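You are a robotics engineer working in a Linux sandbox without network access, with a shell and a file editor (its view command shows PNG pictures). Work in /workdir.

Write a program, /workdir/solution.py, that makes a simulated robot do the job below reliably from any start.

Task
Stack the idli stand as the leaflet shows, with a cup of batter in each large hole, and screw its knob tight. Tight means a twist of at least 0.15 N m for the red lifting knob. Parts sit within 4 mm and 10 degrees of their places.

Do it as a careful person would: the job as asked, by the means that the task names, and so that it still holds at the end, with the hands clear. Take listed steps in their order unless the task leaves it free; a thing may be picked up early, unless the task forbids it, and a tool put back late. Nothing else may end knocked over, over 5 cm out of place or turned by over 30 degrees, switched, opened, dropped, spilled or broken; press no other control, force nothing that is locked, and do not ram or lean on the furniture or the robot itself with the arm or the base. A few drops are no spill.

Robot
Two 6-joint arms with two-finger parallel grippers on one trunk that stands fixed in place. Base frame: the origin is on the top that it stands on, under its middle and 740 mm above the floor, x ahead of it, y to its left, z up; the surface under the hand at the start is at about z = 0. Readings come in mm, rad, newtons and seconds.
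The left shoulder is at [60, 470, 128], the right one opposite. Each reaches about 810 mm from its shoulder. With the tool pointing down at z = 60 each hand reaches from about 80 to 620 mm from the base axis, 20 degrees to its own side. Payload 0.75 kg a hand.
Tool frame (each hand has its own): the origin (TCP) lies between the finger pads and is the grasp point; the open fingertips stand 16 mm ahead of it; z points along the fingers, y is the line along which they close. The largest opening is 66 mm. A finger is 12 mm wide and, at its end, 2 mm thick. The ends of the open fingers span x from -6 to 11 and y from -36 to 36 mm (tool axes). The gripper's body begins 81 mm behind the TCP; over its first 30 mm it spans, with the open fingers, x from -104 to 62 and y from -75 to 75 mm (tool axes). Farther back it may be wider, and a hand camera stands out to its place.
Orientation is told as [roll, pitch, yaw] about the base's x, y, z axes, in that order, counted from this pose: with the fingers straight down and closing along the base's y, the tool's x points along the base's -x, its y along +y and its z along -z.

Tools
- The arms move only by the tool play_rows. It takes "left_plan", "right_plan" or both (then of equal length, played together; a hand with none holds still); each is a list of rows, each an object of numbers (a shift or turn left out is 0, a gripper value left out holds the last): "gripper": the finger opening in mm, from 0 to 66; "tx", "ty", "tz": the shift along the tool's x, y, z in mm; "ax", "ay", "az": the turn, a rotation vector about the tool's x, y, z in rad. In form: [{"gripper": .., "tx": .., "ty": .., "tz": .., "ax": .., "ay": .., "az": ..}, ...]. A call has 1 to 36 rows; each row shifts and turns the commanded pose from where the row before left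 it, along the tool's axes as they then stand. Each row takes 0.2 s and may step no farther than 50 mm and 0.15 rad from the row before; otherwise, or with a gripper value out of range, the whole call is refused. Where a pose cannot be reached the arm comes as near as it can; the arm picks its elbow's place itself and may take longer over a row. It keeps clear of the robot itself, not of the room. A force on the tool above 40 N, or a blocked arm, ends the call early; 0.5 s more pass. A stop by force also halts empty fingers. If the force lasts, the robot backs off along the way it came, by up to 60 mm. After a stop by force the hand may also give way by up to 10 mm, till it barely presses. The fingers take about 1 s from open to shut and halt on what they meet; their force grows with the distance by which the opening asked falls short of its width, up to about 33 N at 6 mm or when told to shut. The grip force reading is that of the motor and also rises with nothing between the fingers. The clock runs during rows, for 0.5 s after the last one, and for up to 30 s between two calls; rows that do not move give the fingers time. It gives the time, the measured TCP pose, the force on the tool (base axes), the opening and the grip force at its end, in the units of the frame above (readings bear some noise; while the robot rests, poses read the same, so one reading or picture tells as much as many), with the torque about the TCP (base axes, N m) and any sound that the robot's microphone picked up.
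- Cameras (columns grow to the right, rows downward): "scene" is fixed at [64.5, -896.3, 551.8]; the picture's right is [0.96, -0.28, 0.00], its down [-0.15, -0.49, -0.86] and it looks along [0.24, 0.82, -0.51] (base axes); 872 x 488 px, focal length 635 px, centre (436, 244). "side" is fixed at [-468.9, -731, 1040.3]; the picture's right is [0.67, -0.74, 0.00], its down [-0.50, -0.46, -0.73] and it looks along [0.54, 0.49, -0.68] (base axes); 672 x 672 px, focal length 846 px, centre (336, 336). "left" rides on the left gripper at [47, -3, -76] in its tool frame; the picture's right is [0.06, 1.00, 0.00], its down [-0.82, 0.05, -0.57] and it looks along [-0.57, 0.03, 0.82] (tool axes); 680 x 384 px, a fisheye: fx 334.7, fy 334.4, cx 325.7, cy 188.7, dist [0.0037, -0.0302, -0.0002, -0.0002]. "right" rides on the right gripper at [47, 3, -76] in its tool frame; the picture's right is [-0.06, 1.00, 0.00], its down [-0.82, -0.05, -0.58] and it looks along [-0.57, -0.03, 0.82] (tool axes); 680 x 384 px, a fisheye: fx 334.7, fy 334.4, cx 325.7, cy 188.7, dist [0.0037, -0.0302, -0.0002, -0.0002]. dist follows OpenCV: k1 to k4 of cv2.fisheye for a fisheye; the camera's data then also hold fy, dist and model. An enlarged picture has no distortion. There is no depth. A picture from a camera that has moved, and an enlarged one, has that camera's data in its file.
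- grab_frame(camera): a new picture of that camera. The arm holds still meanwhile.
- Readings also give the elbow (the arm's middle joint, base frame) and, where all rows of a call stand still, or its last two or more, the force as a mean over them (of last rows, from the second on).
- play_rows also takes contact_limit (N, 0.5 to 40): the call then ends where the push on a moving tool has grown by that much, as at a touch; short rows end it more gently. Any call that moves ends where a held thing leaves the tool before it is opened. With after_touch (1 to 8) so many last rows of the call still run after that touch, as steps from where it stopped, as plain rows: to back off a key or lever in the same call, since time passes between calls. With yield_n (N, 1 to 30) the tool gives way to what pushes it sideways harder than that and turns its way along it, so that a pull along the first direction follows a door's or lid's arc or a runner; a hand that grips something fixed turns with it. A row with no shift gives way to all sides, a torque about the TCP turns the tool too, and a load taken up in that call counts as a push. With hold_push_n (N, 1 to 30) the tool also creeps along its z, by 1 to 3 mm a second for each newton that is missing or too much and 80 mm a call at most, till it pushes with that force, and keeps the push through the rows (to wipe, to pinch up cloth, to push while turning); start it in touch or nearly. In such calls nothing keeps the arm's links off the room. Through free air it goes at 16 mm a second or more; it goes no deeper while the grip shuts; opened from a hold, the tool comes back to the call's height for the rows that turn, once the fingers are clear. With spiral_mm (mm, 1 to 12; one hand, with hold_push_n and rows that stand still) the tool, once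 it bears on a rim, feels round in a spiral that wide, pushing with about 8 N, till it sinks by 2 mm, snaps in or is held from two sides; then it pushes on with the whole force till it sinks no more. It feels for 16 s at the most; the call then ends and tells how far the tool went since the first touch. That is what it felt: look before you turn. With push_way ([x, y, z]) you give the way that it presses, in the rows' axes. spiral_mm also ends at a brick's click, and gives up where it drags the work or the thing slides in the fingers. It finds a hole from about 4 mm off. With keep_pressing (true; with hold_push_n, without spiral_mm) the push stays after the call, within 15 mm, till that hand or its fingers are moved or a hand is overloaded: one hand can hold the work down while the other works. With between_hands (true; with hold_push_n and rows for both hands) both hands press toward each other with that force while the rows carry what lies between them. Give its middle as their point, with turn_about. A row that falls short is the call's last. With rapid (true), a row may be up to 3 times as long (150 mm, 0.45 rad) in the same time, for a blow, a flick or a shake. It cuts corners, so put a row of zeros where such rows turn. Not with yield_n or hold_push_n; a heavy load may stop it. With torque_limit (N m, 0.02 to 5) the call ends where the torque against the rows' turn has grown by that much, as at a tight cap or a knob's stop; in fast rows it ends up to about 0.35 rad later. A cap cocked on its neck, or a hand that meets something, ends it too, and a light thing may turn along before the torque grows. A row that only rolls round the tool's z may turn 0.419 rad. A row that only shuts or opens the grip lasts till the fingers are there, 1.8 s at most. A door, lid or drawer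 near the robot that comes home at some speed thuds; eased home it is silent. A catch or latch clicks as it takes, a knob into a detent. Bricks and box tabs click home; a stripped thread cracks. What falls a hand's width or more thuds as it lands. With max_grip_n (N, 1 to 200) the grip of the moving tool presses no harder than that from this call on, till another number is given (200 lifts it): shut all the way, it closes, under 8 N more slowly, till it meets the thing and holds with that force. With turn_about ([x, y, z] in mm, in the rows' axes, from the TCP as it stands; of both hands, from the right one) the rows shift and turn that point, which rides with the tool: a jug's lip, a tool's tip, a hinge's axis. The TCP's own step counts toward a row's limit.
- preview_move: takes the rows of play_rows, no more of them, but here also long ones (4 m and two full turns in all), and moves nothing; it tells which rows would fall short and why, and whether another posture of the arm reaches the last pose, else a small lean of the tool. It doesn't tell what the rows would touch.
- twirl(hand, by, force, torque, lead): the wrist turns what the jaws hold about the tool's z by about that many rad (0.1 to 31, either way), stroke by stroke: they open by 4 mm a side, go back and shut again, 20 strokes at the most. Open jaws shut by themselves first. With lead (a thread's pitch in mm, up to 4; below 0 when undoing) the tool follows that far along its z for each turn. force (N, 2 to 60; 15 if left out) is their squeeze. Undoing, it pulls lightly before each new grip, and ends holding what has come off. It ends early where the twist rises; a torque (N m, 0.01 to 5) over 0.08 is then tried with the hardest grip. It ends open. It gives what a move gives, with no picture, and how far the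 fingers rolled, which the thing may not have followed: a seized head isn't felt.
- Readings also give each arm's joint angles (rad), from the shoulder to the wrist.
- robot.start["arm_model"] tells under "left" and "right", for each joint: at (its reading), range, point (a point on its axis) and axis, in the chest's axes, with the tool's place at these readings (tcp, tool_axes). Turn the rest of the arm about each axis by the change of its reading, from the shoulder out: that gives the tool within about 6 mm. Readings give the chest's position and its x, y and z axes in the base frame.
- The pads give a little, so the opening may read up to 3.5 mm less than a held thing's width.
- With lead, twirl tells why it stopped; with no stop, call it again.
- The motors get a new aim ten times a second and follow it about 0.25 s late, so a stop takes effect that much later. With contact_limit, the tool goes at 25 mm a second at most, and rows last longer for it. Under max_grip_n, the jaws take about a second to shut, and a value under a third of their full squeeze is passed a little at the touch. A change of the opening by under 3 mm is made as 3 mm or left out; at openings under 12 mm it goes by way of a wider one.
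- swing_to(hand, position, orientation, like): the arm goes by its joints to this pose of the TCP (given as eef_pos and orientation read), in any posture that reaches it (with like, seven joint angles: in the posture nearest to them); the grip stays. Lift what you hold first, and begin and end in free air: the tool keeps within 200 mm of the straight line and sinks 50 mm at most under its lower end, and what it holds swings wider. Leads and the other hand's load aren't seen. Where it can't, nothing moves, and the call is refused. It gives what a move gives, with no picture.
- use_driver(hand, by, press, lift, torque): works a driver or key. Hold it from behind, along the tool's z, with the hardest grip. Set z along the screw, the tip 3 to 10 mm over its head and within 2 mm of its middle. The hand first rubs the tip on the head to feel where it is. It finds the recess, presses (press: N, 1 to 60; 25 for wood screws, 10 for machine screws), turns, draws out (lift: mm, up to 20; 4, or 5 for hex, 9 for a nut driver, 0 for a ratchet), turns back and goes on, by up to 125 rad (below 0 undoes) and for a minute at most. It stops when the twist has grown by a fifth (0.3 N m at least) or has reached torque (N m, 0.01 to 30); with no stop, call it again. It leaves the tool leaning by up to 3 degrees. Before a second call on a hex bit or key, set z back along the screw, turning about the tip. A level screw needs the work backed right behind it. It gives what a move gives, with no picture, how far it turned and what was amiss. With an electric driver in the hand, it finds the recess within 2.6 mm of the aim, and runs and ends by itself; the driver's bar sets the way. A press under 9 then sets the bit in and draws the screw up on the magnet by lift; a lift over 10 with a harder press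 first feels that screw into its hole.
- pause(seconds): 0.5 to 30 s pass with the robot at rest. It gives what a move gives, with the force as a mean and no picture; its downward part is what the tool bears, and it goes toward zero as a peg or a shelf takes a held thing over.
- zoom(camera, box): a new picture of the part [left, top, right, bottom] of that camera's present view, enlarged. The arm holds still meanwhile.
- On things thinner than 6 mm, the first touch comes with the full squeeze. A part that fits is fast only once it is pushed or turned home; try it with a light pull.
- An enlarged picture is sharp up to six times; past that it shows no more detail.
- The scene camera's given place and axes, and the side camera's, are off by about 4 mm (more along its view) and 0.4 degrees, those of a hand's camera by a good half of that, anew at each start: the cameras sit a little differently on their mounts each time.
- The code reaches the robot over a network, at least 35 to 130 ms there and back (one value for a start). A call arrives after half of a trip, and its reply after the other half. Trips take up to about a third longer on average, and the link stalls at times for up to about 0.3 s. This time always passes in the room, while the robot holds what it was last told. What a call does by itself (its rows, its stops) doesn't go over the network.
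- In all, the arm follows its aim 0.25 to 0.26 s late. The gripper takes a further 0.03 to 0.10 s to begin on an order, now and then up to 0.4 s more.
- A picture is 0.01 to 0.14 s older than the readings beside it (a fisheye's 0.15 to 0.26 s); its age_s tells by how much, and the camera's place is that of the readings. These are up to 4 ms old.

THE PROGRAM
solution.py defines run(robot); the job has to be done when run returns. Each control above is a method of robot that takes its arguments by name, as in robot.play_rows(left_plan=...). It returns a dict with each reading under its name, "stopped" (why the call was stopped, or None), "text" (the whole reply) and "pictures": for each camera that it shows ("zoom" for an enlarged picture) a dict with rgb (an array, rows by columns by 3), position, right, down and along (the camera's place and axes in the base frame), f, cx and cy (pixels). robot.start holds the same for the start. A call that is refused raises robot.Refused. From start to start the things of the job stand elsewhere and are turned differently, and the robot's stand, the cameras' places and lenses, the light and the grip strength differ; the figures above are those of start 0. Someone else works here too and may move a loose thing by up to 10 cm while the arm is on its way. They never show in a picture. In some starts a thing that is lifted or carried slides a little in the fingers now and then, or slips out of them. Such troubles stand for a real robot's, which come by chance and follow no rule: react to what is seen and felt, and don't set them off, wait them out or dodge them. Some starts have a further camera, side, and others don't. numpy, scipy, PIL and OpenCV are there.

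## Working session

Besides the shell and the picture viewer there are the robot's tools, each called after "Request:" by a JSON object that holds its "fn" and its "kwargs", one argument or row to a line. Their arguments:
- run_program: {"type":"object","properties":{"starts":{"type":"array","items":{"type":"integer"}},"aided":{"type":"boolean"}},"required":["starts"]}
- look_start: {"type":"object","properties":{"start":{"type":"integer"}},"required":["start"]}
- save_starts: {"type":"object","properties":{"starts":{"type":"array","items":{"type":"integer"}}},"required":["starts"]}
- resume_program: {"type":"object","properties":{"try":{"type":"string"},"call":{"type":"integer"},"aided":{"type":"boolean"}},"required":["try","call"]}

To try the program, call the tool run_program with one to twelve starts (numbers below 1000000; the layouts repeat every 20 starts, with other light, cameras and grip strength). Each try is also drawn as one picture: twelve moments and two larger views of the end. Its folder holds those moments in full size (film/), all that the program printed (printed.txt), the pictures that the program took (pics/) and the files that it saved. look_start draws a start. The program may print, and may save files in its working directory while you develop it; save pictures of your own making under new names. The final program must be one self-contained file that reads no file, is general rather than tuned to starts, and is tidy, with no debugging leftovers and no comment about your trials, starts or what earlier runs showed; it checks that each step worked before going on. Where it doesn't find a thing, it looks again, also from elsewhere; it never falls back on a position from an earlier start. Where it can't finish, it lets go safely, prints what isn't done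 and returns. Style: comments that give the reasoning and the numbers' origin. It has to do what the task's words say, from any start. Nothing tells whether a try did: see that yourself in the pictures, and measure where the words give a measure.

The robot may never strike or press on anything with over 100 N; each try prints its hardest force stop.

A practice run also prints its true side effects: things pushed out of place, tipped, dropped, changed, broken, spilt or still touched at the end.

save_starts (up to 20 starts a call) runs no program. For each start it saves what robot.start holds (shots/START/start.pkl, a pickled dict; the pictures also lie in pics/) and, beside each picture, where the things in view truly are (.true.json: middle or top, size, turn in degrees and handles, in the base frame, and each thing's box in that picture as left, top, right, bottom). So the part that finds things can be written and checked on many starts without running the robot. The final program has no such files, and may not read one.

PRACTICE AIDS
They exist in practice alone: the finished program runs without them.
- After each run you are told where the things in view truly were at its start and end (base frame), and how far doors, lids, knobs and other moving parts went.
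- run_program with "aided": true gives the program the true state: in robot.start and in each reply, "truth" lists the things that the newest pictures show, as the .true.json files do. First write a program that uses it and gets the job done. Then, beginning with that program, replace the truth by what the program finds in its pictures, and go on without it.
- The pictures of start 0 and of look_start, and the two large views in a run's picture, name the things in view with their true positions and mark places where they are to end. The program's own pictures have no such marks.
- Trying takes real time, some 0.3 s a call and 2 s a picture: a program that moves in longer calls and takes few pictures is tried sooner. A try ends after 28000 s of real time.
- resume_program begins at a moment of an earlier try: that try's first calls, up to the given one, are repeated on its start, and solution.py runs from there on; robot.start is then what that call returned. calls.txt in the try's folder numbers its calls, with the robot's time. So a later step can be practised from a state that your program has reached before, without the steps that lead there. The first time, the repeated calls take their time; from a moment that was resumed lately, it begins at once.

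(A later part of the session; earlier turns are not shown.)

```bash
cd /workdir && cat dev/core.py
```

```text
"""Stack the idli stand: cups, spacers and plates in the leaflet's order, then washer and knob.

The arms' readings are off by degrees while the post leaves half a millimetre of play, so the
program first calibrates both arms from hand-camera pictures of the parts, and then looks again
from close by before every grip and every fit. Lengths are in mm, angles in rad.
"""
import collections
import functools
import itertools

import cv2
import numpy as np
from scipy.sparse.csgraph import dijkstra
from scipy.spatial import ConvexHull
from scipy.spatial.transform import Rotation

UP = np.array([0.0, 0.0, 1.0])
DEG = np.pi / 180


class Setback(Exception):
    """Something did not go as planned, but the step can be tried again; the message says what."""


class Stuck(Exception):
    """The job cannot be finished; the message says why."""


# ---------------------------------------------------------------- geometry

def rotation(vector):
    return cv2.Rodrigues(np.asarray(vector, float))[0]


def rotation_vector(matrix):
    return Rotation.from_matrix(matrix).as_rotvec()


def pose(point=(0, 0, 0), axes=np.eye(3)):
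    result = np.eye(4)
    result[:3, :3], result[:3, 3] = axes, point
    return result


def level_pose(point, yaw=0.0):
    return pose(point, rotation(UP * yaw))


def inverse(frame):
    return pose(-frame[:3, 3] @ frame[:3, :3], frame[:3, :3].T)


def carry(frame, points):
    """Points given in a frame, expressed in that frame's parent."""
    return np.asarray(points, float) @ frame[:3, :3].T + frame[:3, 3]


def shifted(frame, shift):
    return pose(frame[:3, 3] + shift, frame[:3, :3])


def difference(goal, frame):
    """The shift and the rotation vector (parent's axes) that lead from frame to goal."""
    return np.r_[goal[:3, 3] - frame[:3, 3], rotation_vector(goal[:3, :3] @ frame[:3, :3].T)]


def nudged(frame, step):
    return pose(frame[:3, 3] + step[:3], rotation(step[3:]) @ frame[:3, :3])


def yaw_of(frame):
    return np.arctan2(frame[1, 0], frame[0, 0])


def tilt_of(frame):
    return np.arccos(np.clip(frame[2, 2], -1, 1))


def wrap(angle, period=2 * np.pi):
    return (angle + period / 2) % period - period / 2


def unit(vectors):
    return vectors / (np.linalg.norm(vectors, axis=-1, keepdims=True) + 1e-12)


FINGERS_DOWN = np.diag([-1.0, 1.0, -1.0])
WRIST = np.array([0.0, 0.0, -200.0])  # where the three wrist axes meet, in the tool frame


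def heading(tool):
    """The yaw of a tool, told by its closing line, which stays level whatever the lean."""
    return np.arctan2(-tool[0, 1], tool[1, 1])


def tool_axes(yaw, lean):
    """Fingers down with a level closing line. A negative lean brings the camera over the tips."""
    return rotation(UP * yaw) @ rotation([0, -lean, 0]) @ FINGERS_DOWN


def ring(radius, z, count, centre=(0, 0)):
    """Points on a level circle, each with its direction along the circle (six columns)."""
    angle = (np.arange(count) + 0.3) * 2 * np.pi / count
    cos, sin = np.cos(angle), np.sin(angle)
    return np.c_[centre[0] + radius * cos, centre[1] + radius * sin, z + 0 * cos, -sin, cos, 0 * cos]


def line(start, end, count):
    start, end = np.asarray(start, float), np.asarray(end, float)
    along = (np.arange(count)[:, None] + 0.5) / count
    return np.c_[start + along * (end - start), np.tile(unit(end - start), (count, 1))]


class Solid:
    """A convex body, to tell what it hides from a camera and how near it comes to things."""

    def __init__(self, corners, planes=None):
        self.corners = np.asarray(corners, float)
        self.planes = planes
        if planes is None:
            self.planes = np.unique(ConvexHull(self.corners).equations.round(5), axis=0)

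    @staticmethod
    def box(xs, ys, zs):
        return Solid([(x, y, z) for x in xs for y in ys for z in zs])

    @staticmethod
    def drum(radius, bottom, top):
        # A thin post needs corners all along it, or a hand could pass between its ends unnoticed.
        levels = np.linspace(bottom, top, 2 + int((top - bottom) / (2 * radius)))
        return Solid(np.vstack([ring(radius * 1.02, z, 16)[:, :3] for z in levels]))

    def at(self, frame):
        normals = self.planes[:, :3] @ frame[:3, :3].T
        return Solid(carry(frame, self.corners), np.c_[normals, self.planes[:, 3] - normals @ frame[:3, 3]])

    def distance(self, points):
        """A lower bound of each point's distance; negative inside."""
        return (points @ self.planes[:, :3].T + self.planes[:, 3]).max(1)

    def hides(self, eye, points, margin):
        outside = self.planes[:, :3] @ eye + self.planes[:, 3] - margin
        rate = (points - eye) @ self.planes[:, :3].T
        meet = -outside / np.where(np.abs(rate) < 1e-9, 1e-9, rate)
        enter = np.where(rate < 0, meet, 0).max(1)
        leave = np.where(rate >= 0, meet, 1).min(1)
        return np.maximum(enter, 0) < np.minimum(leave, 1)


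# The hand in its tool frame: the robot's data sheet, and pictures of it for the tapers.
FINGER = np.array([(x, y, 16) for x in (-4, 9) for y in (0, 2)]
                  + [(x, y, -32) for x in (-25, 27) for y in (0, 18)]
                  + [(x, y, -81) for x in (-25, 27) for y in (0, 20)], float)
HAND_BODY = [Solid.box((-32, 32), (-76, 76), (-120, -81)),     # rail
             Solid.box((30, 62), (-14, 14), (-92, -68)),       # camera
             Solid.box((-104, -30), (-23, 23), (-135, -92)),   # bracket
             Solid.box((-35, 35), (-35, 35), (-230, -120))]    # wrist
FINGER_SOLIDS = [Solid(FINGER), Solid(FINGER * [1, -1, 1])]
WIDE_OPEN = 66.0
FINGERTIPS = (0, 0, 16)
STILL = {'tx': 0.0}  # a row that does not move


def fingers(gap):
    return [solid.at(pose([0, side * gap / 2, 0])) for solid, side in zip(FINGER_SOLIDS, (1, -1))]


# ---------------------------------------------------------------- pictures

def edge_field(image):
    """Each pixel's edge as a vector of length up to 1. Its angle is doubled, so that it does not
    matter which side of the edge is the brighter one."""
    dx, dy = (cv2.Sobel(image, cv2.CV_32F, *order) / 8 for order in ((1, 0), (0, 1)))
    xx, yy, xy = (dx * dx).sum(2), (dy * dy).sum(2), (dx * dy).sum(2)
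    return np.dstack([xx - yy, 2 * xy]) / (xx + yy + 30)[..., None]


def edge_code(along):
    """What edge_field holds on sharp edges that run along these directions."""
    doubled = 2 * np.arctan2(along[:, 0], -along[:, 1])
    return np.c_[np.cos(doubled), np.sin(doubled)]


class Picture:
    """A hand camera's picture, with the joint angles at which it was taken."""

    def __init__(self, data, arm, scale=1.0):
        # A picture's own pose data are not used: they lie a millimetre off the hand's readings.
        self.arm, self.gap, self.angles = arm, arm.gap, arm.angles
        self.focal = np.array([data['f'], data.get('fy', data['f'])])
        self.fisheye = data['dist'] if data.get('model') == 'fisheye' else None
        # Whole pictures count from a pixel's corner, enlarged ones from its middle.
        self.centre = np.array([data['cx'], data['cy']], float) - 0.5 * (self.fisheye is not None)
        self.rgb = data['rgb']
        if scale < 1:
            self.rgb = cv2.resize(self.rgb, None, fx=scale, fy=scale, interpolation=cv2.INTER_AREA)
            self.focal, self.centre = self.focal * scale, (self.centre + 0.5) * scale - 0.5
        self.size = np.array(self.rgb.shape[1::-1])
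        # The square root evens out the contrast of edges in dark and in bright parts.
        self.image = cv2.GaussianBlur(np.sqrt(self.rgb.astype(np.float32) * 255), (0, 0), 0.9)

    @property
    def tool(self):
        return self.arm.true_tool(self.angles)

    @property
    def camera(self):
        return self.tool @ self.arm.true_mount()

    def project(self, points):
        """Pixels of points that are given in the camera's frame."""
        if self.fisheye is None:
            return points[..., :2] / np.maximum(points[..., 2:], 1e-3) * self.focal + self.centre
        off_axis = np.hypot(points[..., 0], points[..., 1]) + 1e-9
        angle = np.arctan2(off_axis, points[..., 2])
        bent = angle * np.polyval([*self.fisheye[::-1], 1], np.minimum(angle, 1.3) ** 2)
        return points[..., :2] * (bent / off_axis)[..., None] * self.focal + self.centre

    def shows(self, points, solids=(), margin=2.0):
        """Which points (camera frame) are in the picture, and behind neither a finger nor a solid."""
        pixels = self.project(points)
        seen = (points[:, 2] > 0.5 * np.linalg.norm(points, axis=1))  # the fisheye is black past 60 degrees
        seen &= ((pixels > 3) & (pixels < self.size - 4)).all(1)
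        to_camera = inverse(self.arm.true_mount())
        for finger in fingers(self.gap):
            seen[seen] = ~finger.at(to_camera).hides(np.zeros(3), points[seen], margin)
        if solids:
            to_camera = inverse(self.camera)
            for solid in solids:
                seen[seen] = ~solid.at(to_camera).hides(np.zeros(3), points[seen], 0.0)
        return seen

    def sample(self, pixels, image=None):
        pixels = pixels.astype(np.float32)
        return cv2.remap(self.image if image is None else image, pixels[..., 0], pixels[..., 1],
                         cv2.INTER_LINEAR, borderMode=cv2.BORDER_REPLICATE)

    def colours(self, points, solids=()):
        """The colours at points (base frame), and which of the points the picture shows."""
        points = carry(inverse(self.camera), points)
        return self.sample(self.project(points)[None], self.rgb)[0].astype(float), self.shows(points, solids)

    def edge_offsets(self, pixels, normals, reach):
        """How far along each normal the likeliest edge lies, and its contrast."""
        step = max(0.5, reach / 16)
        offsets = np.arange(-reach - 2 * step, reach + 2.01 * step, step)
        profile = self.sample(pixels[:, None] + offsets[None, :, None] * normals[:, None])
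        slope = np.linalg.norm(profile[:, 2:] - profile[:, :-2], axis=-1) / np.sqrt(2 * step)
        offsets, inner = offsets[1:-1], slope[:, 1:-1]
        peaks = (inner >= slope[:, :-2]) & (inner > slope[:, 2:])
        merit = peaks * np.minimum(inner, 25) * np.exp(-(offsets[1:-1] / reach) ** 2)
        row, best = np.arange(len(pixels)), merit.argmax(1) + 1
        before, peak, after = (slope[row, best + k] for k in (-1, 0, 1))
        fraction = np.clip(0.5 * (before - after) / np.minimum(before - 2 * peak + after, -1e-6), -1, 1)
        return offsets[best] + fraction * step, peak * (merit.max(1) > 0)

    def fit(self, outline, guess, spread, reach, solids=()):
        """Move an outline from its guessed pose (base frame) onto the picture's edges.

        outline(eye) gives points and directions in the thing's frame; spread is how far the guess
        may be off (shift and turn, base axes); reach is how far edges are sought at first, in mm.
        """
        camera = self.camera
        start = frame = inverse(camera) @ guess
        to_camera = np.kron(np.eye(2), camera[:3, :3].T)
        prior = to_camera @ np.diag(1 / np.square(spread, dtype=float)) @ to_camera.T
        widest = max(3.0, reach * self.focal[0] / np.linalg.norm(frame[:3, 3]))
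        for width in [*np.geomspace(widest, 2.5, 6), 2.0]:
            model = outline(inverse(frame)[:3, 3])
            total = len(model)
            model = model[self.shows(carry(frame, model[:, :3]), solids)]
            if len(model) < 12:
                return None
            points = carry(frame, model[:, :3])
            pixels = self.project(points)
            along = unit(self.project(points + 0.05 * model[:, 3:] @ frame[:3, :3].T) - pixels)
            normals = np.c_[-along[:, 1], along[:, 0]]
            offsets, contrast = self.edge_offsets(pixels, normals, width)
            targets = pixels + offsets[:, None] * normals
            slopes = np.stack([((self.project(points + 0.01 * axis) - pixels) * normals).sum(1) / 0.01
                               for axis in np.eye(3)], 1)
            jacobian = np.c_[slopes, np.cross(points - frame[:3, 3], slopes)]
            for _ in range(4):
                miss = ((targets - self.project(carry(frame, model[:, :3]))) * normals).sum(1)
                # Grain gives slopes of up to about 3; wrong edges are damped by their distance.
                weight = np.clip((contrast - 2) / 8, 0, 1) / (1 + (miss / (0.35 * width)) ** 2) ** 2
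                information = jacobian.T @ (jacobian * weight[:, None])
                pull = jacobian.T @ (miss * weight) + prior @ difference(start, frame)
                frame = nudged(frame, np.linalg.solve(information + prior, pull))
        hits = np.count_nonzero((np.abs(miss) < 1.2) & (contrast > 3))
        return Sighting(self, frame, information, hits / len(model), hits / total)

    def seek(self, outline, guess, within, turns=(0.0,), solids=()):
        """Try all level shifts of up to within mm, and turns, and return the pose that lies best on edges.

        This goes before a fit where many edges run side by side, so that the nearest is often wrong.
        """
        to_camera, field = inverse(self.camera), edge_field(self.image)
        grain = np.linalg.norm(carry(to_camera, guess[:3, 3])) / self.focal[0]  # one pixel
        steps = np.arange(-within, within + grain, grain)
        shifts = np.array([(x, y, 0) for x in steps for y in steps])
        best, merit = guess, 0
        for turn in turns:
            frame = to_camera @ guess @ level_pose((0, 0, 0), turn)
            model = outline(inverse(frame)[:3, 3])
            model = model[self.shows(carry(frame, model[:, :3]), solids)]
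            if len(model) < 12:
                continue
            points = carry(frame, model[:, :3])
            along = self.project(points + 0.05 * model[:, 3:] @ frame[:3, :3].T) - self.project(points)
            pixels = self.project(points + (shifts @ to_camera[:3, :3].T)[:, None])
            merits = (self.sample(pixels, field) * edge_code(along)).sum(2).mean(1)
            if merits.max() > merit:
                best, merit = shifted(guess, shifts[merits.argmax()]) @ level_pose((0, 0, 0), turn), merits.max()
        return best

    def from_above(self, z, centre, half, grain):
        """The plane at height z as seen from straight above: colours, what is valid, and places."""
        steps = np.arange(-half, half + grain, grain)
        places = np.stack([*np.meshgrid(centre[0] + steps, centre[1] + steps), np.full((len(steps),) * 2, z)], -1)
        points = carry(inverse(self.camera), places)
        sparse = points[::3, ::3]
        valid = self.shows(sparse.reshape(-1, 3)).reshape(sparse.shape[:2]).repeat(3, 0).repeat(3, 1)
        return self.sample(self.project(points)), valid[:len(steps), :len(steps)], places

    def matches(self, outline, z, centre, half, grain, yaws=(0.0,), least=0.25):
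        """Level poses at which edges run as the outline's do, the best first."""
        size = np.abs(outline[:, :2]).max() + 2 * grain
< truncated lines 329-442 >
...errors[18:22] * torques, 0], base, errors[22:])

    def true_tool(self, angles):
        return self.true_chain(angles)[0]

    def true_mount(self):
        return self.mount @ pose(self.errors[12:15], rotation(self.errors[15:18]))

    @property
    def tool(self):
        return self.true_tool(self.angles)

    def sensitivity(self, angles, torques, seen):
        """The base-frame pose of something seen by the camera, and how each error moves it."""
        tool, axes, pivots, links = self.true_chain(angles, torques)
        camera = tool @ self.true_mount()
        frame = camera @ seen

        def turns(about, through):
            return np.c_[np.cross(about, frame[:3, 3] - through), about]

        def shifts(along):
            return np.c_[along, np.zeros((3, 3))]

        joints, camera_axes = turns(axes, pivots), camera[:3, :3].T
        return frame, camera, np.vstack([joints, shifts(np.eye(3)), turns(np.eye(3), self.shoulder),
                                         shifts(camera_axes), turns(camera_axes, camera[:3, 3]),
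                                         joints[1:5] * torques[:, None], shifts(links)]).T

    def angles_for(self, goal, angles, chain=None):
        """Newton's method from the given angles; by the readings' geometry unless a chain is given."""
        scale = np.r_[1, 1, 1, 200, 200, 200]
        for _ in range(25):
            tool, axes, pivots, _ = (chain or self.chain)(angles)
            miss = difference(goal, tool) * scale
            if np.abs(miss).max() < 0.01:
                break
            jacobian = np.c_[np.cross(axes, tool[:3, 3] - pivots), axes].T * scale[:, None]
            step = np.linalg.solve(jacobian.T @ jacobian + 4 * np.eye(6), jacobian.T @ miss)
            angles = angles + step / max(1, np.abs(step).max() / 0.5)
            angles[2] = max(angles[2], self.limits[2, 0])
        return angles

    def strain(self, tool):
        """How far the wrist is from the shoulder, and how far the hand is turned from straight out."""
        wrist = carry(tool, WRIST) - self.shoulder
        return np.linalg.norm(wrist), abs(wrap(heading(tool) - np.arctan2(wrist[1], wrist[0])))

    def is_easy(self, tool):
        """A quick test of reach, with room for corrections: the arm is 606 mm long, the hand turns 175 degrees."""
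        stretch, twist = self.strain(tool)
        return 150 < stretch < 595 and twist < 165 * DEG

    def reach(self, goal, angles=None):
        """The angles that put the true tool at goal, or None if a joint would come near its end."""
        wrist = carry(goal, WRIST) - self.shoulder
        if np.linalg.norm(wrist) > 603:
            return None
        if angles is None:
            side = self.axes[0, 2]
            angles = np.array([side * np.arctan2(wrist[1], wrist[0]), 0, 1.5, 0, 1.4, 0])
            angles[5] = wrap(angles[0] - side * heading(goal))
            angles = self.angles_for(goal, angles)
            angles[5] = wrap(angles[5])
        torques = self.gravity_torques(angles)
        angles = self.angles_for(goal, angles, lambda trial: self.true_chain(trial, torques))
        inside = (angles > self.limits[:, 0] + 0.06).all() and (angles < self.limits[:, 1] - 0.06).all()
        there = np.abs(difference(goal, self.true_chain(angles, torques)[0])).max() < 0.05
        return angles if inside and there else None

    def lag(self, angles, push):
        """How far the command is ahead of joints at these angles."""
        load = np.r_[0, self.gravity_torques(angles), 0]
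        return push * (self.PLAY + self.PLAY_PER_LOAD * np.abs(load)) - self.SAG * load + self.bias

    def call(self, control, **arguments):
        try:
            self.read(control(**arguments))
        except self.robot.Refused as refusal:
            self.aim = None
            raise Setback(f'a move of the {self.name} hand was refused: {refusal}')
        for name in self.reply:
            if 'out of reach' in name:  # the command has stayed where the arm got to
                self.aim = None
                raise Setback(name)

    def anchor(self):
        """Rows count from the commanded pose, which no reading tells: set it, without moving the arm."""
        self.push, self.bias = np.zeros(6), np.zeros(6)
        aim = self.angles + self.lag(self.angles, 0)
        command = self.chain(aim)[0]
        orientation = Rotation.from_matrix(command[:3, :3] @ FINGERS_DOWN).as_euler('xyz')
        self.call(self.robot.swing_to, hand=self.name, position=command[:3, 3].tolist(),
                  orientation=orientation.tolist(), like=np.insert(self.angles, 2, 0).tolist())
        self.aim = aim

    def play(self, rows, **options):
        """Play rows; tells why the robot stopped early, if it did. The command is then no longer known."""
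        self.call(self.robot.play_rows, **{self.name + '_plan': rows}, **options)
        if self.reply['stopped']:
            self.aim = None
        return self.reply['stopped']

    def follow(self, path, touching=False):
        """Play a list of joint angles, the command leading each joint by what it will lag.

        What a move through free air ends short is added to later commands, though not in full:
        the joints stick and jump by chance, too.
        """
        if self.aim is None:
            self.anchor()
        aim, push, before, rows = self.aim, self.push, self.angles, []
        for angles in path:
            # Undoing the play of shoulder or elbow is too coarse a step for errors of a few mrad.
            push = np.clip(push + (angles - before) / [0.0005, 0.002, 0.002, 0.001, 0.001, 0.001], -1, 1)
            command, aim, before = self.chain(aim)[0], angles + self.lag(angles, push), angles
            step = difference(inverse(command) @ self.chain(aim)[0], np.eye(4))
            rows.append(dict(zip(('tx', 'ty', 'tz', 'ax', 'ay', 'az'), step.tolist())))
        stopped = self.play(rows + [STILL] * 2)
        if stopped:
            raise Setback(stopped)
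        self.aim, self.push = aim, push
        if not touching:
            self.bias = self.bias + 0.7 * np.clip(path[-1] - self.angles, -0.02, 0.02)

    def roll(self, angle, step, **options):
        """Turn the last joint alone, by about step a row; tells whether it got all the way."""
        if self.aim is None:
            self.anchor()
        count = int(np.ceil(abs(angle) / step))
        if self.play([{'az': angle / count}] * count + [STILL] * 2, **options):
            return False
        self.aim = self.aim + np.r_[np.zeros(5), angle]
        return True

    def way(self, start, goal):
        """The poses between two poses, by share of the way.

        The wrist goes round the shoulder and the hand never turns through the gap in its range,
        so the whole way is in reach if its ends are. The turn about the vertical is kept apart
        from the change of lean, which leaves a held thing level.
        """
        def polar(tool):
            x, y, _ = carry(tool, WRIST) - self.shoulder
            bearing = np.arctan2(y, x)
            return np.array([np.hypot(x, y), bearing, tool[2, 3], bearing + wrap(heading(tool) - bearing)])

        first, change = polar(start), polar(goal) - polar(start)
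        rest = rotation_vector(start[:3, :3].T @ rotation(-UP * change[3]) @ goal[:3, :3])

        def at(share):
            radius, bearing, z, _ = first + share * change
            axes = rotation(UP * change[3] * share) @ start[:3, :3] @ rotation(rest * share)
            x, y, _ = self.shoulder + radius * np.array([np.cos(bearing), np.sin(bearing), 0]) - axes @ WRIST
            return pose([x, y, z], axes)
        return at

    def line_to(self, goal, pace=30.0, touching=False):
        """Move the true tool to goal, at most pace mm a row, easing in and out."""
        if self.reach(goal) is None:
            raise Setback(f'the {self.name} hand cannot reach {goal[:3, 3].round()}')
        at = self.way(self.tool, goal)
        steps = np.array([difference(at(share + 0.1), at(share)) for share in np.arange(10) / 10])
        # A row may turn 0.15 rad, of which the joints' play can take up a fifth.
        rows = 10 * max(np.linalg.norm(steps[:, :3], axis=1).max() / pace, np.linalg.norm(steps[:, 3:], axis=1).max() / 0.11)
        count = max(int(np.ceil(rows)), 1)
        # A long soft end keeps the joints from swinging past.
        ramp = np.ones(min(count, 3) + 1)
        speeds = np.convolve(np.convolve(np.ones(count), ramp), ramp[1:])
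        shares = np.cumsum(speeds) / speeds.sum()
        for part in np.array_split(shares, len(shares) // 34 + 1):
            angles, path = self.angles, []
            for share in part:
                angles = self.angles_for(at(share), angles, self.true_chain)
                path.append(angles)
            self.follow(path, touching or part[-1] < shares[-1])

    def miss(self, goal, point=FINGERTIPS):
        """How far a point of the tool frame is from where goal would put it."""
        return carry(self.tool, point) - carry(goal, point)

    def land(self, goal, point=FINGERTIPS, within=1.5, tries=3):
        """Come down to goal through free air, till a point of the tool frame is within so many mm of its place.

        From rest the joints do not take small steps, they jump by 1 to 3 mm. So a miss is mended
        by rising a little and coming down again, with all joints in motion.
        """
        self.line_to(goal, 8)
        for _ in range(tries - 1):
            miss = self.miss(goal, point)
            if np.hypot(*miss[:2]) < within and abs(miss[2]) < 2:
                break
            self.follow([self.angles_for(shifted(goal, UP * z), self.angles, self.true_chain)
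                         for z in (4, 7, 7, 5, 3, 1.2, 0)])

    def grip(self, gap, force=200):
        """Open or shut the fingers, and let them come to rest."""
        for rows in ([{'gripper': float(gap)}, STILL], [STILL] * 2):
            if self.play(rows, max_grip_n=force):
                raise Setback(self.reply['stopped'])

    def look(self):
        return Picture(self.robot.grab_frame(camera=self.name)['pictures'][self.name], self)

    def look_closely(self, point, across):
        """An enlarged picture of about so many mm round a point (base frame), at 6 pixels to the mm."""
        whole = self.whole_picture
        point = carry(inverse(self.tool @ self.true_mount()), point)
        half = np.clip(across / 2 * whole.focal[0] / np.linalg.norm(point), 57, 180)  # 57: six times
        middle = np.clip(whole.project(point), half, whole.size - half)
        box = [int(value) for value in np.r_[middle - half, middle + half]]
        data = self.robot.zoom(camera=self.name, box=box)['pictures']['zoom']
        return Picture(data, self, 6 * np.linalg.norm(point) / data['f'])


# ---------------------------------------------------------------- calibration

class Mark:
    """A level thing that stands still, as a landmark: x, y, z and yaw of its frame."""

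    def __init__(self, point, yaw=0.0, height_spread=0.2):
        self.state = np.r_[point, yaw].astype(float)
        self.height, self.height_spread = point[2], height_spread

    @property
    def point(self):
        return self.state[:3].copy()

    @property
    def frame(self):
        return level_pose(self.state[:3], self.state[3])


class Calibration:
    """Finds the arms' errors and the landmarks' places that best explain all sightings."""

    def __init__(self, arms):
        self.arms, self.records, self.slots, self.covariance = arms, [], {}, None

    @staticmethod
    def record(sighting, mark, whole):
        """A plate's whole pose, or only the line of sight to a small round thing, with its weights."""
        frame = sighting.frame
        if whole:
            quarters = round((mark.state[3] - yaw_of(sighting.in_base)) / (np.pi / 2))
            frame = frame @ level_pose((0, 0, 0), quarters * np.pi / 2)
            # Neighbouring edge points err alike, hence the factor; the floor is what the arm model misses.
            spread = (6 * np.linalg.inv(sighting.information + 1e-3 * np.eye(6))
                      + np.diag([0.25 ** 2] * 3 + [0.0015 ** 2] * 3))
            weights = np.linalg.inv(np.linalg.cholesky(spread))
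        else:
            across = np.linalg.svd(frame[None, :3, 3])[2][1:]
            weights = np.c_[across, np.zeros((2, 3))] / (0.3 + 0.002 * np.linalg.norm(frame[:3, 3]))
        return sighting.arm, sighting.angles, sighting.arm.gravity_torques(sighting.angles), frame, weights, mark

    def add(self, sighting, mark, whole=True):
        self.records.append(self.record(sighting, mark, whole))

    def linearised(self, arm, angles, torques, seen, weights, mark):
        frame, camera, effects = arm.sensitivity(angles, torques, seen)
        weights = weights @ np.kron(np.eye(2), camera[:3, :3].T)
        jacobian = weights @ np.c_[effects, -np.eye(6)[:, [0, 1, 2, 5]]]
        return weights @ difference(mark.frame, frame), jacobian, np.r_[self.slots[arm], self.slots[mark]]

    def surprise(self, sighting, mark):
        """By how many standard deviations a plate is seen away from where it should be."""
        if mark not in self.slots:
            return 0.0
        miss, jacobian, where = self.linearised(*self.record(sighting, mark, True))
        spread = np.eye(6) + jacobian @ self.covariance[np.ix_(where, where)] @ jacobian.T
        return np.sqrt(miss @ np.linalg.solve(spread, miss) / 6)

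    def solve(self, rounds=2):
        marks = list(dict.fromkeys(record[-1] for record in self.records))
        size = len(Arm.ERROR_SIZES)
        self.slots = {arm: np.arange(size) + size * index for index, arm in enumerate(self.arms)}
        self.slots.update({mark: np.arange(4) + size * len(self.arms) + 4 * index for index, mark in enumerate(marks)})
        stiffness = 1 / np.concatenate([Arm.ERROR_SIZES] * len(self.arms)
                                       + [[300, 300, mark.height_spread, 3] for mark in marks]) ** 2
        for turn in range(rounds):
            normal = np.diag(stiffness)
            pull = stiffness * np.concatenate([-arm.errors for arm in self.arms]
                                              + [[0, 0, mark.height - mark.state[2], 0] for mark in marks])
            for record in self.records:
                miss, jacobian, where = self.linearised(*record)
                # Only the last round discounts outliers: before it everything may be far off.
                trust = 1 / (1 + np.mean(miss ** 2) / 6) if turn == rounds - 1 else 1
                normal[np.ix_(where, where)] += trust * jacobian.T @ jacobian
                pull[where] += trust * jacobian.T @ miss
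            self.covariance = np.linalg.inv(normal)
            step = self.covariance @ pull
            for arm in self.arms:
                arm.errors = arm.errors + step[self.slots[arm]]
            for mark in marks:
                mark.state = mark.state + step[self.slots[mark]]
```

```bash
cd /workdir && sed -n 325,445p dev/core.py
```

```text
    def matches(self, outline, z, centre, half, grain, yaws=(0.0,), least=0.25):
        """Level poses at which edges run as the outline's do, the best first."""
        size = np.abs(outline[:, :2]).max() + 2 * grain
        image, valid, places = self.from_above(z, centre, half + size, grain)
        field = cv2.GaussianBlur(edge_field(image) * valid[..., None], (0, 0), 1.0)
        middle = int(size / grain)
        scores = []
        for yaw in yaws:
            turn = rotation(UP * yaw)
            cells = np.round(outline[:, :3] @ turn.T / grain).astype(int) + middle
            template = np.zeros((2 * middle + 1, 2 * middle + 1, 2), np.float32)
            np.add.at(template, (cells[:, 1], cells[:, 0]), edge_code(outline[:, 3:] @ turn.T))
            scores.append(cv2.matchTemplate(field, template, cv2.TM_CCORR) / len(outline))
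        best, which = np.max(scores, 0), np.argmax(scores, 0)
        peaks = (best >= cv2.dilate(best, np.ones((middle | 1,) * 2, np.uint8))) & (best > least)
        cells = sorted(zip(*np.nonzero(peaks)), key=lambda cell: -best[cell])
        return [level_pose(places[row + middle, column + middle], yaws[which[row, column]])
                for row, column in cells]


def camera_pose(data):
    axes = Rotation.from_matrix(np.array([data['right'], data['down'], data['along']]).T).as_matrix()
    return pose(data['position'], axes)


class Sighting:
    """A thing's pose in a camera's frame. match is the share of the outline in view that lay on
    edges, cover the share of the whole outline."""

    def __init__(self, picture, frame, information, match, cover):
        self.arm, self.angles = picture.arm, picture.angles
        self.frame, self.information, self.match, self.cover = frame, information, match, cover

    @property
    def in_tool(self):
        return self.arm.true_mount() @ self.frame

    @property
    def in_base(self):
        return self.arm.true_tool(self.angles) @ self.in_tool

    def at_height(self, z):
        """Where the line of sight to the thing's origin meets the given height."""
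        eye = (self.arm.true_tool(self.angles) @ self.arm.true_mount())[:3, 3]
        sight = self.in_base[:3, 3] - eye
        return eye + sight * (z - eye[2]) / sight[2]


# ---------------------------------------------------------------- arms

class Arm:
    """One arm: its true geometry (as far as calibrated) and its moves."""

    # Sizes to expect of the errors: six joint zeros, the mount's shift and tilt, the camera's shift
    # and tilt, four joints' give under gravity (rad per N m) and three link lengths.
    ERROR_SIZES = np.r_[0.02, 0.02, 0.02, 0.06, 0.06, 0.06, [6.0] * 3, [0.01] * 3, [2.0] * 3, [0.004] * 3,
                        0.002, 0.003, 0.015, 0.015, [0.7] * 3]
    # A joint hangs below its command under its load, and friction, which grows with the load, keeps it
    # behind. In rad, and rad per N m; fitted to the commands and readings of slow moves.
    SAG = np.array([0, 0.003, 0.003, 0.012, 0.012, 0])
    PLAY = np.array([0.0045, 0.0005, 0.0015, 0.0018, 0.0018, 0.005])
    PLAY_PER_LOAD = np.array([0, 0.0017, 0.002, 0, 0, 0])

    def __init__(self, robot, name):
        self.robot, self.name = robot, name
        model, joints = robot.start['arm_model'][name], [0, 1, 3, 4, 5, 6]  # the third joint is a dummy
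        chest = np.array(robot.start['chest position'])
        self.zero = np.array(model['at'])[joints]
        self.limits = np.array(model['range'])[joints]
        self.pivots = np.array(model['point'])[joints] + chest
        self.axes = unit(np.array(model['axis'])[joints])
        self.home = pose(model['tcp'] + chest, Rotation.from_matrix(np.array(model['tool_axes']).T).as_matrix())
        self.shoulder = self.pivots[1]
        self.errors = np.zeros(len(self.ERROR_SIZES))
        self.aim = None  # the joint angles of the commanded pose, while that is known
        self.push = np.zeros(6)  # how hard each joint leans on its friction, from -1 to 1
        self.bias = np.zeros(6)  # what the joints lately lagged beyond the model
        self.read(robot.start)
        self.mount = inverse(self.read_pose) @ camera_pose(robot.start['pictures'][name])
        self.whole_picture = Picture(robot.start['pictures'][name], self)

    def read(self, reply):
        name = self.name
        self.reply = reply
        axes = Rotation.from_euler('xyz', reply[name + '_orientation']).as_matrix() @ FINGERS_DOWN
        self.read_pose = pose(reply[name + '_eef_pos'], axes)
        # The pose is read ten times finer than the joint angles, so these are worked out from it.
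        self.angles = self.angles_for(self.read_pose, np.array(reply[name + '_joint angles'])[[0, 1, 3, 4, 5, 6]])
        self.gap = reply[name + '_finger_gap']

    def chain(self, angles, frame=np.eye(4), stretch=(0, 0, 0)):
        """The tool's pose, the joints' axes and points on them, and the three long links' directions."""
        axes, pivots, links = [], [], []
        for joint in range(6):
            axis, pivot = self.axes[joint], self.pivots[joint]
            axes.append(frame[:3, :3] @ axis)
            pivots.append(carry(frame, pivot))
            turn = rotation(axis * (angles[joint] - self.zero[joint]))
            frame = frame @ pose(pivot - turn @ pivot, turn)
            if joint in (1, 2, 4):
                links.append(frame[:3, :3] @ unit(self.pivots[joint + 1] - pivot))
                frame = shifted(frame, links[-1] * stretch[len(links) - 1])
        return frame @ self.home, np.array(axes), np.array(pivots), np.array(links)

    def gravity_torques(self, angles):
        """Rough torques (N m) on the four joints that carry weight: masses at elbow, wrist and hand."""
        tool, axes, pivots, _ = self.chain(angles)
        masses = ((2, pivots[2], 0.6), (3, pivots[4], 0.5), (6, carry(tool, [-10, 0, -110]), 0.6))
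        return np.array([sum(-0.00981 * mass * np.cross(point - pivots[joint], UP) @ axes[joint]
                             for beyond, point, mass in masses if beyond > joint) for joint in range(1, 5)])

    def true_chain(self, angles, torques=None):
        errors = self.errors
        torques = self.gravity_torques(angles) if torques is None else torques
        turn = rotation(errors[9:12])
        base = pose(errors[6:9] + self.shoulder - turn @ self.shoulder, turn)
        return self.chain(angles + errors[:6] + np.r_[0, errors[18:22] * torques, 0], base, errors[22:])

    def true_tool(self, angles):
        return self.true_chain(angles)[0]
```

```bash
cd /workdir && cat dev/parts.py dev/scene.py
```

```text
# ---------------------------------------------------------------- the parts

# Sizes were measured in calibrated pictures. Each part's frame lies in the middle of its top face
# (a plate's in that of its sheet).
TRAY_FLOOR = 4.0
HOLES = 36.06 * np.array([(1, 1, 0), (-1, 1, 0), (-1, -1, 0), (1, -1, 0)], float)
SHEET, HUB_RADIUS, HUB_TOP = 3.0, 10.0, 14.0
TIER = 44.0                    # sheet, hub and spacer
SHOULDER, TIP = 128.0, 140.0   # over the base's sheet: where the square post ends, and the stud
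STAND_SHEET = 24.0             # over the table
CUP_BAND = 12.3                # the straight part of a cup, which stays above its plate


class Kind:
    """A round part: its size, its outline as a camera sees it, and its colour."""

    spread = np.array([6, 6, 0.05, 0.001, 0.001, 0.001])  # too small to tell height and tilt from afar
    close_reach, close_turns = 1.2, (0.0,)                # what a close fit seeks: mm, and turns
    least_match = 0.6                                     # true parts match over 0.65, empty places under 0.45

    def __init__(self, name, height, profile, bore=0.0, tint=None, rest=None):
        """profile lists radius and depth of the walls from the top down, as far as they make sharp edges."""
        self.name, self.height, self.bore, self.tint = name, height, bore, tint
        self.radius, self.walls = np.max(profile, 0)
        # From close by, walls do tell them.
        self.close_spread = np.array([3, 3, 3, 0.03, 0.03, 0.001]) if self.walls else self.spread
        self.rest = TRAY_FLOOR + height if rest is None else rest  # the frame's height on a tray
        self.top = np.vstack([ring(profile[0][0], 0, 48)] + ([ring(bore, 0, 16)] if bore else []))
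        self.skin = np.vstack([ring(radius, -depth, 48)[:, :3] for radius, depth in profile])
        self.solid = Solid.drum(self.radius, -height, 0)

    def outline(self, eye):
        """The edges seen from eye: the silhouette, the bore, and what shows of the bore's lower end."""
        if not self.walls:
            return self.top

        def on_top(points):
            return eye[:2] + (points[:, :2] - eye[:2]) * eye[2] / (eye[2] - points[:, 2:3])

        hull = self.skin[cv2.convexHull(on_top(self.skin).astype(np.float32), returnPoints=False)[:, 0]]
        hull = np.vstack([hull, hull[:1]])
        length = np.r_[0, np.cumsum(np.linalg.norm(np.diff(on_top(hull), axis=0), axis=1))]
        points = np.stack([np.interp(np.linspace(0, length[-1], 129), length, column) for column in hull.T], 1)
        lower = ring(self.bore, -self.height, 32)
        return np.vstack([np.c_[points[1::2], unit(points[2::2] - points[:-1:2])], self.top[48:],
                          lower[np.linalg.norm(on_top(lower), axis=1) < self.bore - 0.3]])

    def candidates(self, picture, z, centre, half):
        """Rough poses: patches of the part's colour and size, or edges like its top's."""
        grain = max(0.7, self.radius / 10)
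        if self.tint is None:
            return picture.matches(self.top, z, centre, half, grain, least=0.2)
        sunk = self.walls / 2
        image, valid, places = picture.from_above(z - sunk, centre, half + 2 * self.radius, grain)
        tint = self.tint(image ** 2 / 255).astype(np.float32)

        def mean(radius):
            width = radius / grain
            weight = cv2.GaussianBlur(valid.astype(np.float32), (0, 0), width)
            return cv2.GaussianBlur(tint * valid, (0, 0), width) / (weight + 1e-6)

        score = (mean(0.5 * self.radius) - mean(1.2 * self.radius)) * valid
        peaks = (score >= cv2.dilate(score, np.ones((int(2 * self.radius / grain) | 1,) * 2, np.uint8))) & (score > 0.1)
        middles = [places[cell] for cell in sorted(zip(*np.nonzero(peaks)), key=lambda cell: -score[cell])]
        # Seen at a slant, the strongest colour may lie anywhere from a wall's foot to its top.
        eye = picture.camera[:3, 3]
        return [level_pose(np.r_[(eye + (middle - eye) * (eye[2] - z + depth) / (eye[2] - middle[2]))[:2], z])
                for middle in middles for depth in np.unique(self.walls * np.array([0.15, 0.5, 0.85]))]

    def has_colour(self, picture, frame, solids=()):
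        if self.tint is None:
            return True
        inner = np.vstack([ring((self.radius + self.bore) / 2, -share * self.walls, 8)[:, :3]
                           for share in (0, 0.3, 0.6, 0.9)])
        colours, shown = picture.colours(carry(frame, inner), solids)
        return shown.sum() >= 8 and np.median(self.tint(colours[shown])) > 0.5

    def sight(self, picture, guess, solids=()):
        """The part as seen from close by, if it is within about 5 mm of the guessed pose."""
        guess = picture.seek(self.outline, guess, 5, self.close_turns, solids)
        seen = picture.fit(self.outline, guess, self.close_spread, self.close_reach, solids)
        dbg('  sight', self.name, seen and (round(seen.match, 2), round(seen.cover, 2), bool(self.has_colour(picture, seen.in_base, solids))))
        if seen and seen.match > self.least_match and self.has_colour(picture, seen.in_base, solids):
            return seen
        return None

    def find(self, picture, z, centre, half, solids=()):
        """Sightings of such parts standing at height z within half of centre, the best first."""
        eye, found = picture.camera[:3, 3], []
        for guess in self.candidates(picture, z, centre, half)[:30]:
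            # At more than 50 degrees from the vertical, parts hide each other and the trays glare.
            if unit(eye - guess[:3, 3])[2] < 0.64 or not self.has_colour(picture, guess, solids):
                continue
            seen = picture.fit(self.outline, guess, self.spread, self.radius ** 0.45, solids)
            if seen and seen.match > 0.7 and seen.cover > 0.45 and self.has_colour(picture, seen.in_base, solids):
                found.append(seen)
        found.sort(key=lambda seen: -seen.cover * seen.match)
        return [seen for index, seen in enumerate(found)
                if all(np.linalg.norm(seen.frame[:3, 3] - other.frame[:3, 3]) > self.radius for other in found[:index])]


def paleness(rgb):
    """Batter is bright in all three colours; trays, wood and shaded steel are not."""
    return np.clip((rgb.min(-1) - 70) / 80, 0, 1)


def blackness(rgb):
    return np.clip((105 - rgb.max(-1)) / 60, 0, 1)


def redness(rgb):
    """The knob has over twice as much red as green; the wood has at most 1.6 times."""
    return np.clip(rgb[..., 0] / (rgb[..., 1] + 10) - 1.3, 0, 1)


class PlateKind(Kind):
    spread = np.array([20, 20, 15, 0.08, 0.08, 0.1])  # its outline tells its whole pose
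    close_reach, close_turns = 3.0, np.arange(-8, 9, 2) * DEG

    def __init__(self):
        super().__init__('plate', SHEET, [(88.0, 0)])
        self.close_spread = np.array([3, 3, 3, 0.06, 0.06, 0.06])
        small = [ring(2.8, 0, 10, np.array(way) * radius)
                 for way in ((1, 0), (0, 1), (-1, 0), (0, -1)) for radius in (56, 70)]
        self.top = np.vstack([ring(25.4, 0, 48, hole) for hole in HOLES] + small + [ring(self.radius, 2, 96)])

    def candidates(self, picture, z, centre, half):
        return picture.matches(self.top, z, centre, half, 2.0, np.arange(0, 90, 6) * DEG, 0.12)[:4]


class CupKind(Kind):
    close_reach, least_match = 0.8, 0.42  # often only one of the rim's two edges shows

    def __init__(self):
        super().__init__('cup', 30.0, [(28.8, 0)], tint=paleness)  # its walls mirror what is round them
        self.close_spread = np.array([3, 3, 3, 0.001, 0.001, 0.001])
        self.rim = np.vstack([ring(29.25, 0, 48), ring(27.8, 0, 48)])

    def outline(self, eye):
        """From close by both edges of the rim show, now one more and now the other."""
        return self.rim if np.linalg.norm(eye) < 150 else self.top


def post_outline(eye):
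    """The stud's chamfered tip, which is the frame's origin, and the top of the square below it."""
    corners = [(3.9 * x, 3.9 * y, SHOULDER - TIP - 0.3) for x, y in ((1, 1), (-1, 1), (-1, -1), (1, -1))]
    square = np.vstack([line(corners[index - 1], corners[index], 12) for index in range(4)])
    return np.vstack([ring(2.1, 0, 20), ring(3.0, -1.6, 24), square[~STUD.hides(eye, square[:, :3], 0.2)]])


STUD = Solid.drum(3.0, SHOULDER - TIP, -1.0)
PLATE, CUP = PlateKind(), CupKind()
SPACER = Kind('spacer', 27.0, [(9.8, 0), (9.8, 27)], 6.2, blackness)
WASHER = Kind('washer', 2.0, [(13.0, 0)], 3.6, rest=14.0)  # it lies on a pedestal
KNOB = Kind('knob', 21.0, [(14.2, 0), (15.0, 11), (13.7, 17.5)], tint=redness)

# ---------------------------------------------------------------- what is where

HUB = Solid.drum(HUB_RADIUS, 0, HUB_TOP)
POST = Solid.drum(5.7, -TIP, 0)  # from its tip down, as wide as the square's diagonal
TIERS = Solid.drum(PLATE.radius, -2 * TIER - STAND_SHEET, 0)  # from the uppermost sheet down
# Someone may move a loose part at any time, so the hands travel above the tallest everywhere.
CLUTTER_TOP = CUP.rest
CLUTTER = Solid.box((-500, 1200), (-1000, 1000), (-50, CLUTTER_TOP))
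# The robot's own body: the trunk's foot, its pole that leans back by 19.5 degrees (with the 15 mm
# that the robot keeps from it), and the arms' feet under the shoulders.
ROBOT_BODY = [Solid.drum(55, 0, 60), Solid.drum(48, 0, 120),
              Solid.drum(34, 100, 600).at(pose([40, 0, 0], rotation([0, -19.5 * DEG, 0]))),
              *(Solid.drum(90, 0, 140).at(pose([60, y, 0])) for y in (470, -470))]


class Part:
    """A part and its pose: in the base frame, in its plate's when stacked, in the tool's when held."""

    def __init__(self, kind, frame):
        self.kind, self.frame = kind, frame

    @property
    def point(self):
        return self.frame[:3, 3].copy()

    def solids(self, parent=np.eye(4)):
        return [solid.at(parent @ self.frame) for solid in [self.kind.solid] + [HUB] * (self.kind is PLATE)]


class Stand:
    """The stand as far as it is stacked."""

    def __init__(self, base):
        self.plate = base                   # the sheet of the uppermost plate
        self.tip = shifted(base, UP * TIP)  # the post's tip, turned as its square is
        self.parts = []                     # what sits on the uppermost plate

    def on_axis(self, z):
        return np.r_[self.tip[:2, 3], z]

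    def turn_to_post(self, yaw):
        return wrap(yaw_of(self.tip) - yaw, np.pi / 2)

    @property
    def has_play(self):
        """The base is one with the post. A plate's 9 mm hole lets it turn by 8 degrees and tip by 3.2."""
        return self.plate[2, 3] > STAND_SHEET + 1

    def tipped(self, parts):
        """The uppermost plate's pose under these parts: it tips toward an uneven load."""
        load = sum((np.cross(UP, part.point) for part in parts), np.zeros(3))
        tip = 3.2 * DEG * unit(load) * (self.has_play and np.linalg.norm(load) > 1)
        return level_pose(self.plate[:3, 3], yaw_of(self.plate)) @ pose(axes=rotation(tip))

    def set_plate(self, frame):
        self.plate = frame
        play = 8 * DEG * self.has_play
        yaw = yaw_of(frame) + np.clip(self.turn_to_post(yaw_of(frame)), -play, play)
        self.tip = level_pose([*frame[:2, 3], self.tip[2, 3]], yaw)

    def set_tip(self, frame):
        self.tip = frame
        self.plate = pose(self.on_axis(self.plate[2, 3]), self.plate[:3, :3])

    def outline(self, eye):
        """The uppermost plate's edges, and the rims of the cups that cover its holes."""
        return np.vstack([PLATE.top] + [CUP.outline(eye - part.point) + np.r_[part.point, 0, 0, 0]
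                                        for part in self.parts if part.kind is CUP])

    def solids(self, without=()):
        """The parts are set a little low, so that none hides its own rim."""
        parts = [solid for part in self.parts for solid in part.solids(shifted(self.plate, -0.5 * UP))]
        return parts + [solid.at(frame) for solid, frame in ((HUB, self.plate), (TIERS, self.plate), (POST, self.tip))
                        if solid not in without]


def shortest_way(poses, is_open, verdicts):
    """Which poses lead best from the first to the second, if any do.

    A leg is checked only once it lies on the shortest way that is left; verdicts keeps the results.
    """
    places = np.array([[*tool[:2, 3], 1.5 * tool[2, 3], *(60 * tool[:2, 1])] for tool in poses])
    lengths = 40 + np.linalg.norm(places[:, None] - places, axis=2)  # each stop costs as much as 40 mm
    for leg, verdict in verdicts.items():
        lengths[leg] *= verdict  # a length of 0 means no leg
    for _ in range(1500):
        total, previous = dijkstra(lengths, indices=0, return_predecessors=True)
        if np.isinf(total[1]):
            break
        order = [1]
        while order[0] != 0:
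            order.insert(0, previous[order[0]])
        for leg in zip(order, order[1:]):
            if leg not in verdicts:
                verdicts[leg] = verdicts[leg[::-1]] = is_open(poses[leg[0]], poses[leg[1]])
            if not verdicts[leg]:
                lengths[leg] = lengths[leg[::-1]] = 0
                break
        else:
            return order[1:]
    return None


class Scene:
    """The things on the table as last seen, and how the hands get round them."""

    def __init__(self, arms):
        self.arms, self.loose, self.stand = arms, [], None
        self.held = dict.fromkeys(arms)
        self.chance = np.random.default_rng(0)
        # Until the parts are found: everything lower than the post, with 25 mm for the arms' errors.
        self.unknown = [Solid.box((120, 700), (-700, 700), (0, STAND_SHEET + TIP + 25))]
        self.fence_off_leaflet(470, 0)

    def fence_off_leaflet(self, foot_x, middle_y):
        """The leaflet stands behind the parts; it is under 400 mm wide and leans back by over 15 degrees."""
        self.leaflet = Solid([(x + 0.27 * z, middle_y + y, z)
                              for x in (foot_x, foot_x + 200) for y in (-220, 220) for z in (0, 330)])

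    def load(self, arm):
        """What the hand holds, as solids in the tool frame."""
        return self.held[arm].solids() if self.held[arm] else []

    def things(self, without=()):
        solids = [solid for part in self.loose if part not in without for solid in part.solids()]
        return solids + (self.stand.solids(without) if self.stand else [])

    def obstacles(self, arm, without=()):
        others = [solid.at(other.tool) for other in self.arms if other is not arm
                  for solid in HAND_BODY + fingers(other.gap) + self.load(other)]
        fixed = self.unknown + ROBOT_BODY + [self.leaflet] + [CLUTTER] * (CLUTTER not in without)
        return self.things(without) + others + fixed

    @staticmethod
    def clearance(tool, hand, obstacles):
        """The least distance between solids that ride on the tool and the obstacles."""
        corners = carry(tool, np.vstack([solid.corners for solid in hand]))
        distances = [solid.distance(corners).min() for solid in obstacles]
        near = [solid.corners for solid, distance in zip(obstacles, distances) if distance < 110]
        if near:
            points = carry(inverse(tool), np.vstack(near))
            distances += [solid.distance(points).min() for solid in hand]
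        return min(distances)

    def best_poses(self, arm, options, without=(), room=2.0):
        """Of (cost, poses) options, the poses that the arm reaches with the most room to spare."""
        hand, obstacles, rated = HAND_BODY + fingers(WIDE_OPEN), self.obstacles(arm, without), []
        for cost, poses in options:
            if all(arm.is_easy(tool) for tool in poses):
                stretch, twist = np.max([arm.strain(tool) for tool in poses], 0)
                free = min(self.clearance(tool, hand, obstacles) for tool in poses)
                # In mm of room: more than 15 gains nothing; the ends of the arm's ranges cost a little.
                strain = max(stretch - 560, 0) / 8 + max(twist / DEG - 140, 0) / 6
                rated.append((cost + strain - min(free, 15), free, poses))
        for _, free, poses in sorted(rated, key=lambda option: option[0]):
            if free > room and all(arm.reach(tool) is not None for tool in poses):
                return poses
        raise Setback(f'the {arm.name} hand has no room or reach at {options[0][1][0][:3, 3].round()}')

    def route(self, arm, goal):
        """The shortest clear way to goal, by poses above and round its two ends."""
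        hand, obstacles = HAND_BODY + fingers(arm.gap) + self.load(arm), self.obstacles(arm)
        ends = [arm.tool, goal]
        # The way keeps 12 mm from everything, except that it may narrow toward an end that is closer.
        margins = [min(self.clearance(tool, hand, obstacles) - 1.5, 12) for tool in ends]

        def is_clear(tool):
            aside = [np.linalg.norm(difference(end, tool) * [1, 1, 0, 100, 100, 100]) for end in ends]
            wanted = min(12, *(margin + 0.1 * distance for margin, distance in zip(margins, aside)))
            return arm.strain(tool)[0] < 599.5 and self.clearance(tool, hand, obstacles) >= wanted

        def is_open(first, second):
            at, span = arm.way(first, second), difference(second, first)
            shares = np.linspace(0, 1, 3 + int(np.linalg.norm(span[:3]) / 10 + np.linalg.norm(span[3:]) / 0.07))
            return all(is_clear(at(share)) for offset in (2, 0, 3, 1) for share in shares[1:-1][offset::4])

        if is_open(*ends):
            return [goal]
        # Plain lifts, with or without a turn, mostly do; else ever more poses are drawn at random.
        steps = [np.r_[UP * z, UP * turn * DEG] for z in (15, 30, 50, 80, 120, 170) for turn in (0, 30, -30)]
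        for radius, z in ((35, 0), (25, 30), (80, 0), (80, 40), (150, 0), (150, 90)):
            steps += [np.r_[shift, 0, 0, 0] for shift in ring(radius, z, 10)[:, :3]]
        nodes, verdicts = list(ends), {}
        for _ in range(3):
            nodes += [tool for tool in (nudged(end, step) for end in ends for step in steps)
                      if is_clear(tool) and arm.is_easy(tool)]
            order = shortest_way(nodes, is_open, verdicts)
            if order:
                return [nodes[index] for index in order]
            steps = self.chance.normal([0, 0, 70, 0, 0, 0], [45, 45, 45, 0, 0, 0.5], (100, 6))
        raise Setback(f'the {arm.name} hand finds no clear way to {goal[:3, 3].round()}')

    def lift(self, arm, z):
        """If the fingers or their load are lower than z: straight up, to 6 mm above it."""
        lowest = min(carry(arm.tool, solid.corners)[:, 2].min() for solid in fingers(arm.gap) + self.load(arm))
        if lowest < z:
            arm.line_to(shifted(arm.tool, UP * (z + 6 - lowest)), 10)

    def travel(self, arm, goal):
        self.lift(arm, CLUTTER_TOP + 5)
        for tool in self.route(arm, goal):
            arm.line_to(tool, 20 if self.held[arm] else 35)

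    def park(self, arm):
        """Out of the other hand's way, high over the arm's own tray; what it holds stays level."""
        point = np.array([arm.shoulder[0] + 190, 0.9 * arm.shoulder[1], 240])
        axes = rotation(-UP * heading(arm.tool)) @ arm.tool[:3, :3] if self.held[arm] else FINGERS_DOWN
        if np.linalg.norm(arm.tool[:3, 3] - point) > 60:
            self.travel(arm, pose(point, axes))

    def viewpoint(self, arm, point, distance, turns, leans):
        """A pose from which the camera sees point in the band of its picture that the fingers leave free."""
        sight = np.array([-np.sin(18 * DEG), 0, np.cos(18 * DEG)])
        bearing = np.arctan2(*(point - arm.shoulder)[1::-1])
        options = []
        for rank, (lean, turn) in enumerate(itertools.product(leans, turns)):
            axes = tool_axes(bearing + turn * DEG, lean * DEG)
            options.append((20 * rank, [pose(point - axes @ (distance * sight + arm.mount[:3, 3]), axes)]))
        try:
            return self.best_poses(arm, options, room=12)[0]
        except Setback:
            return None
```

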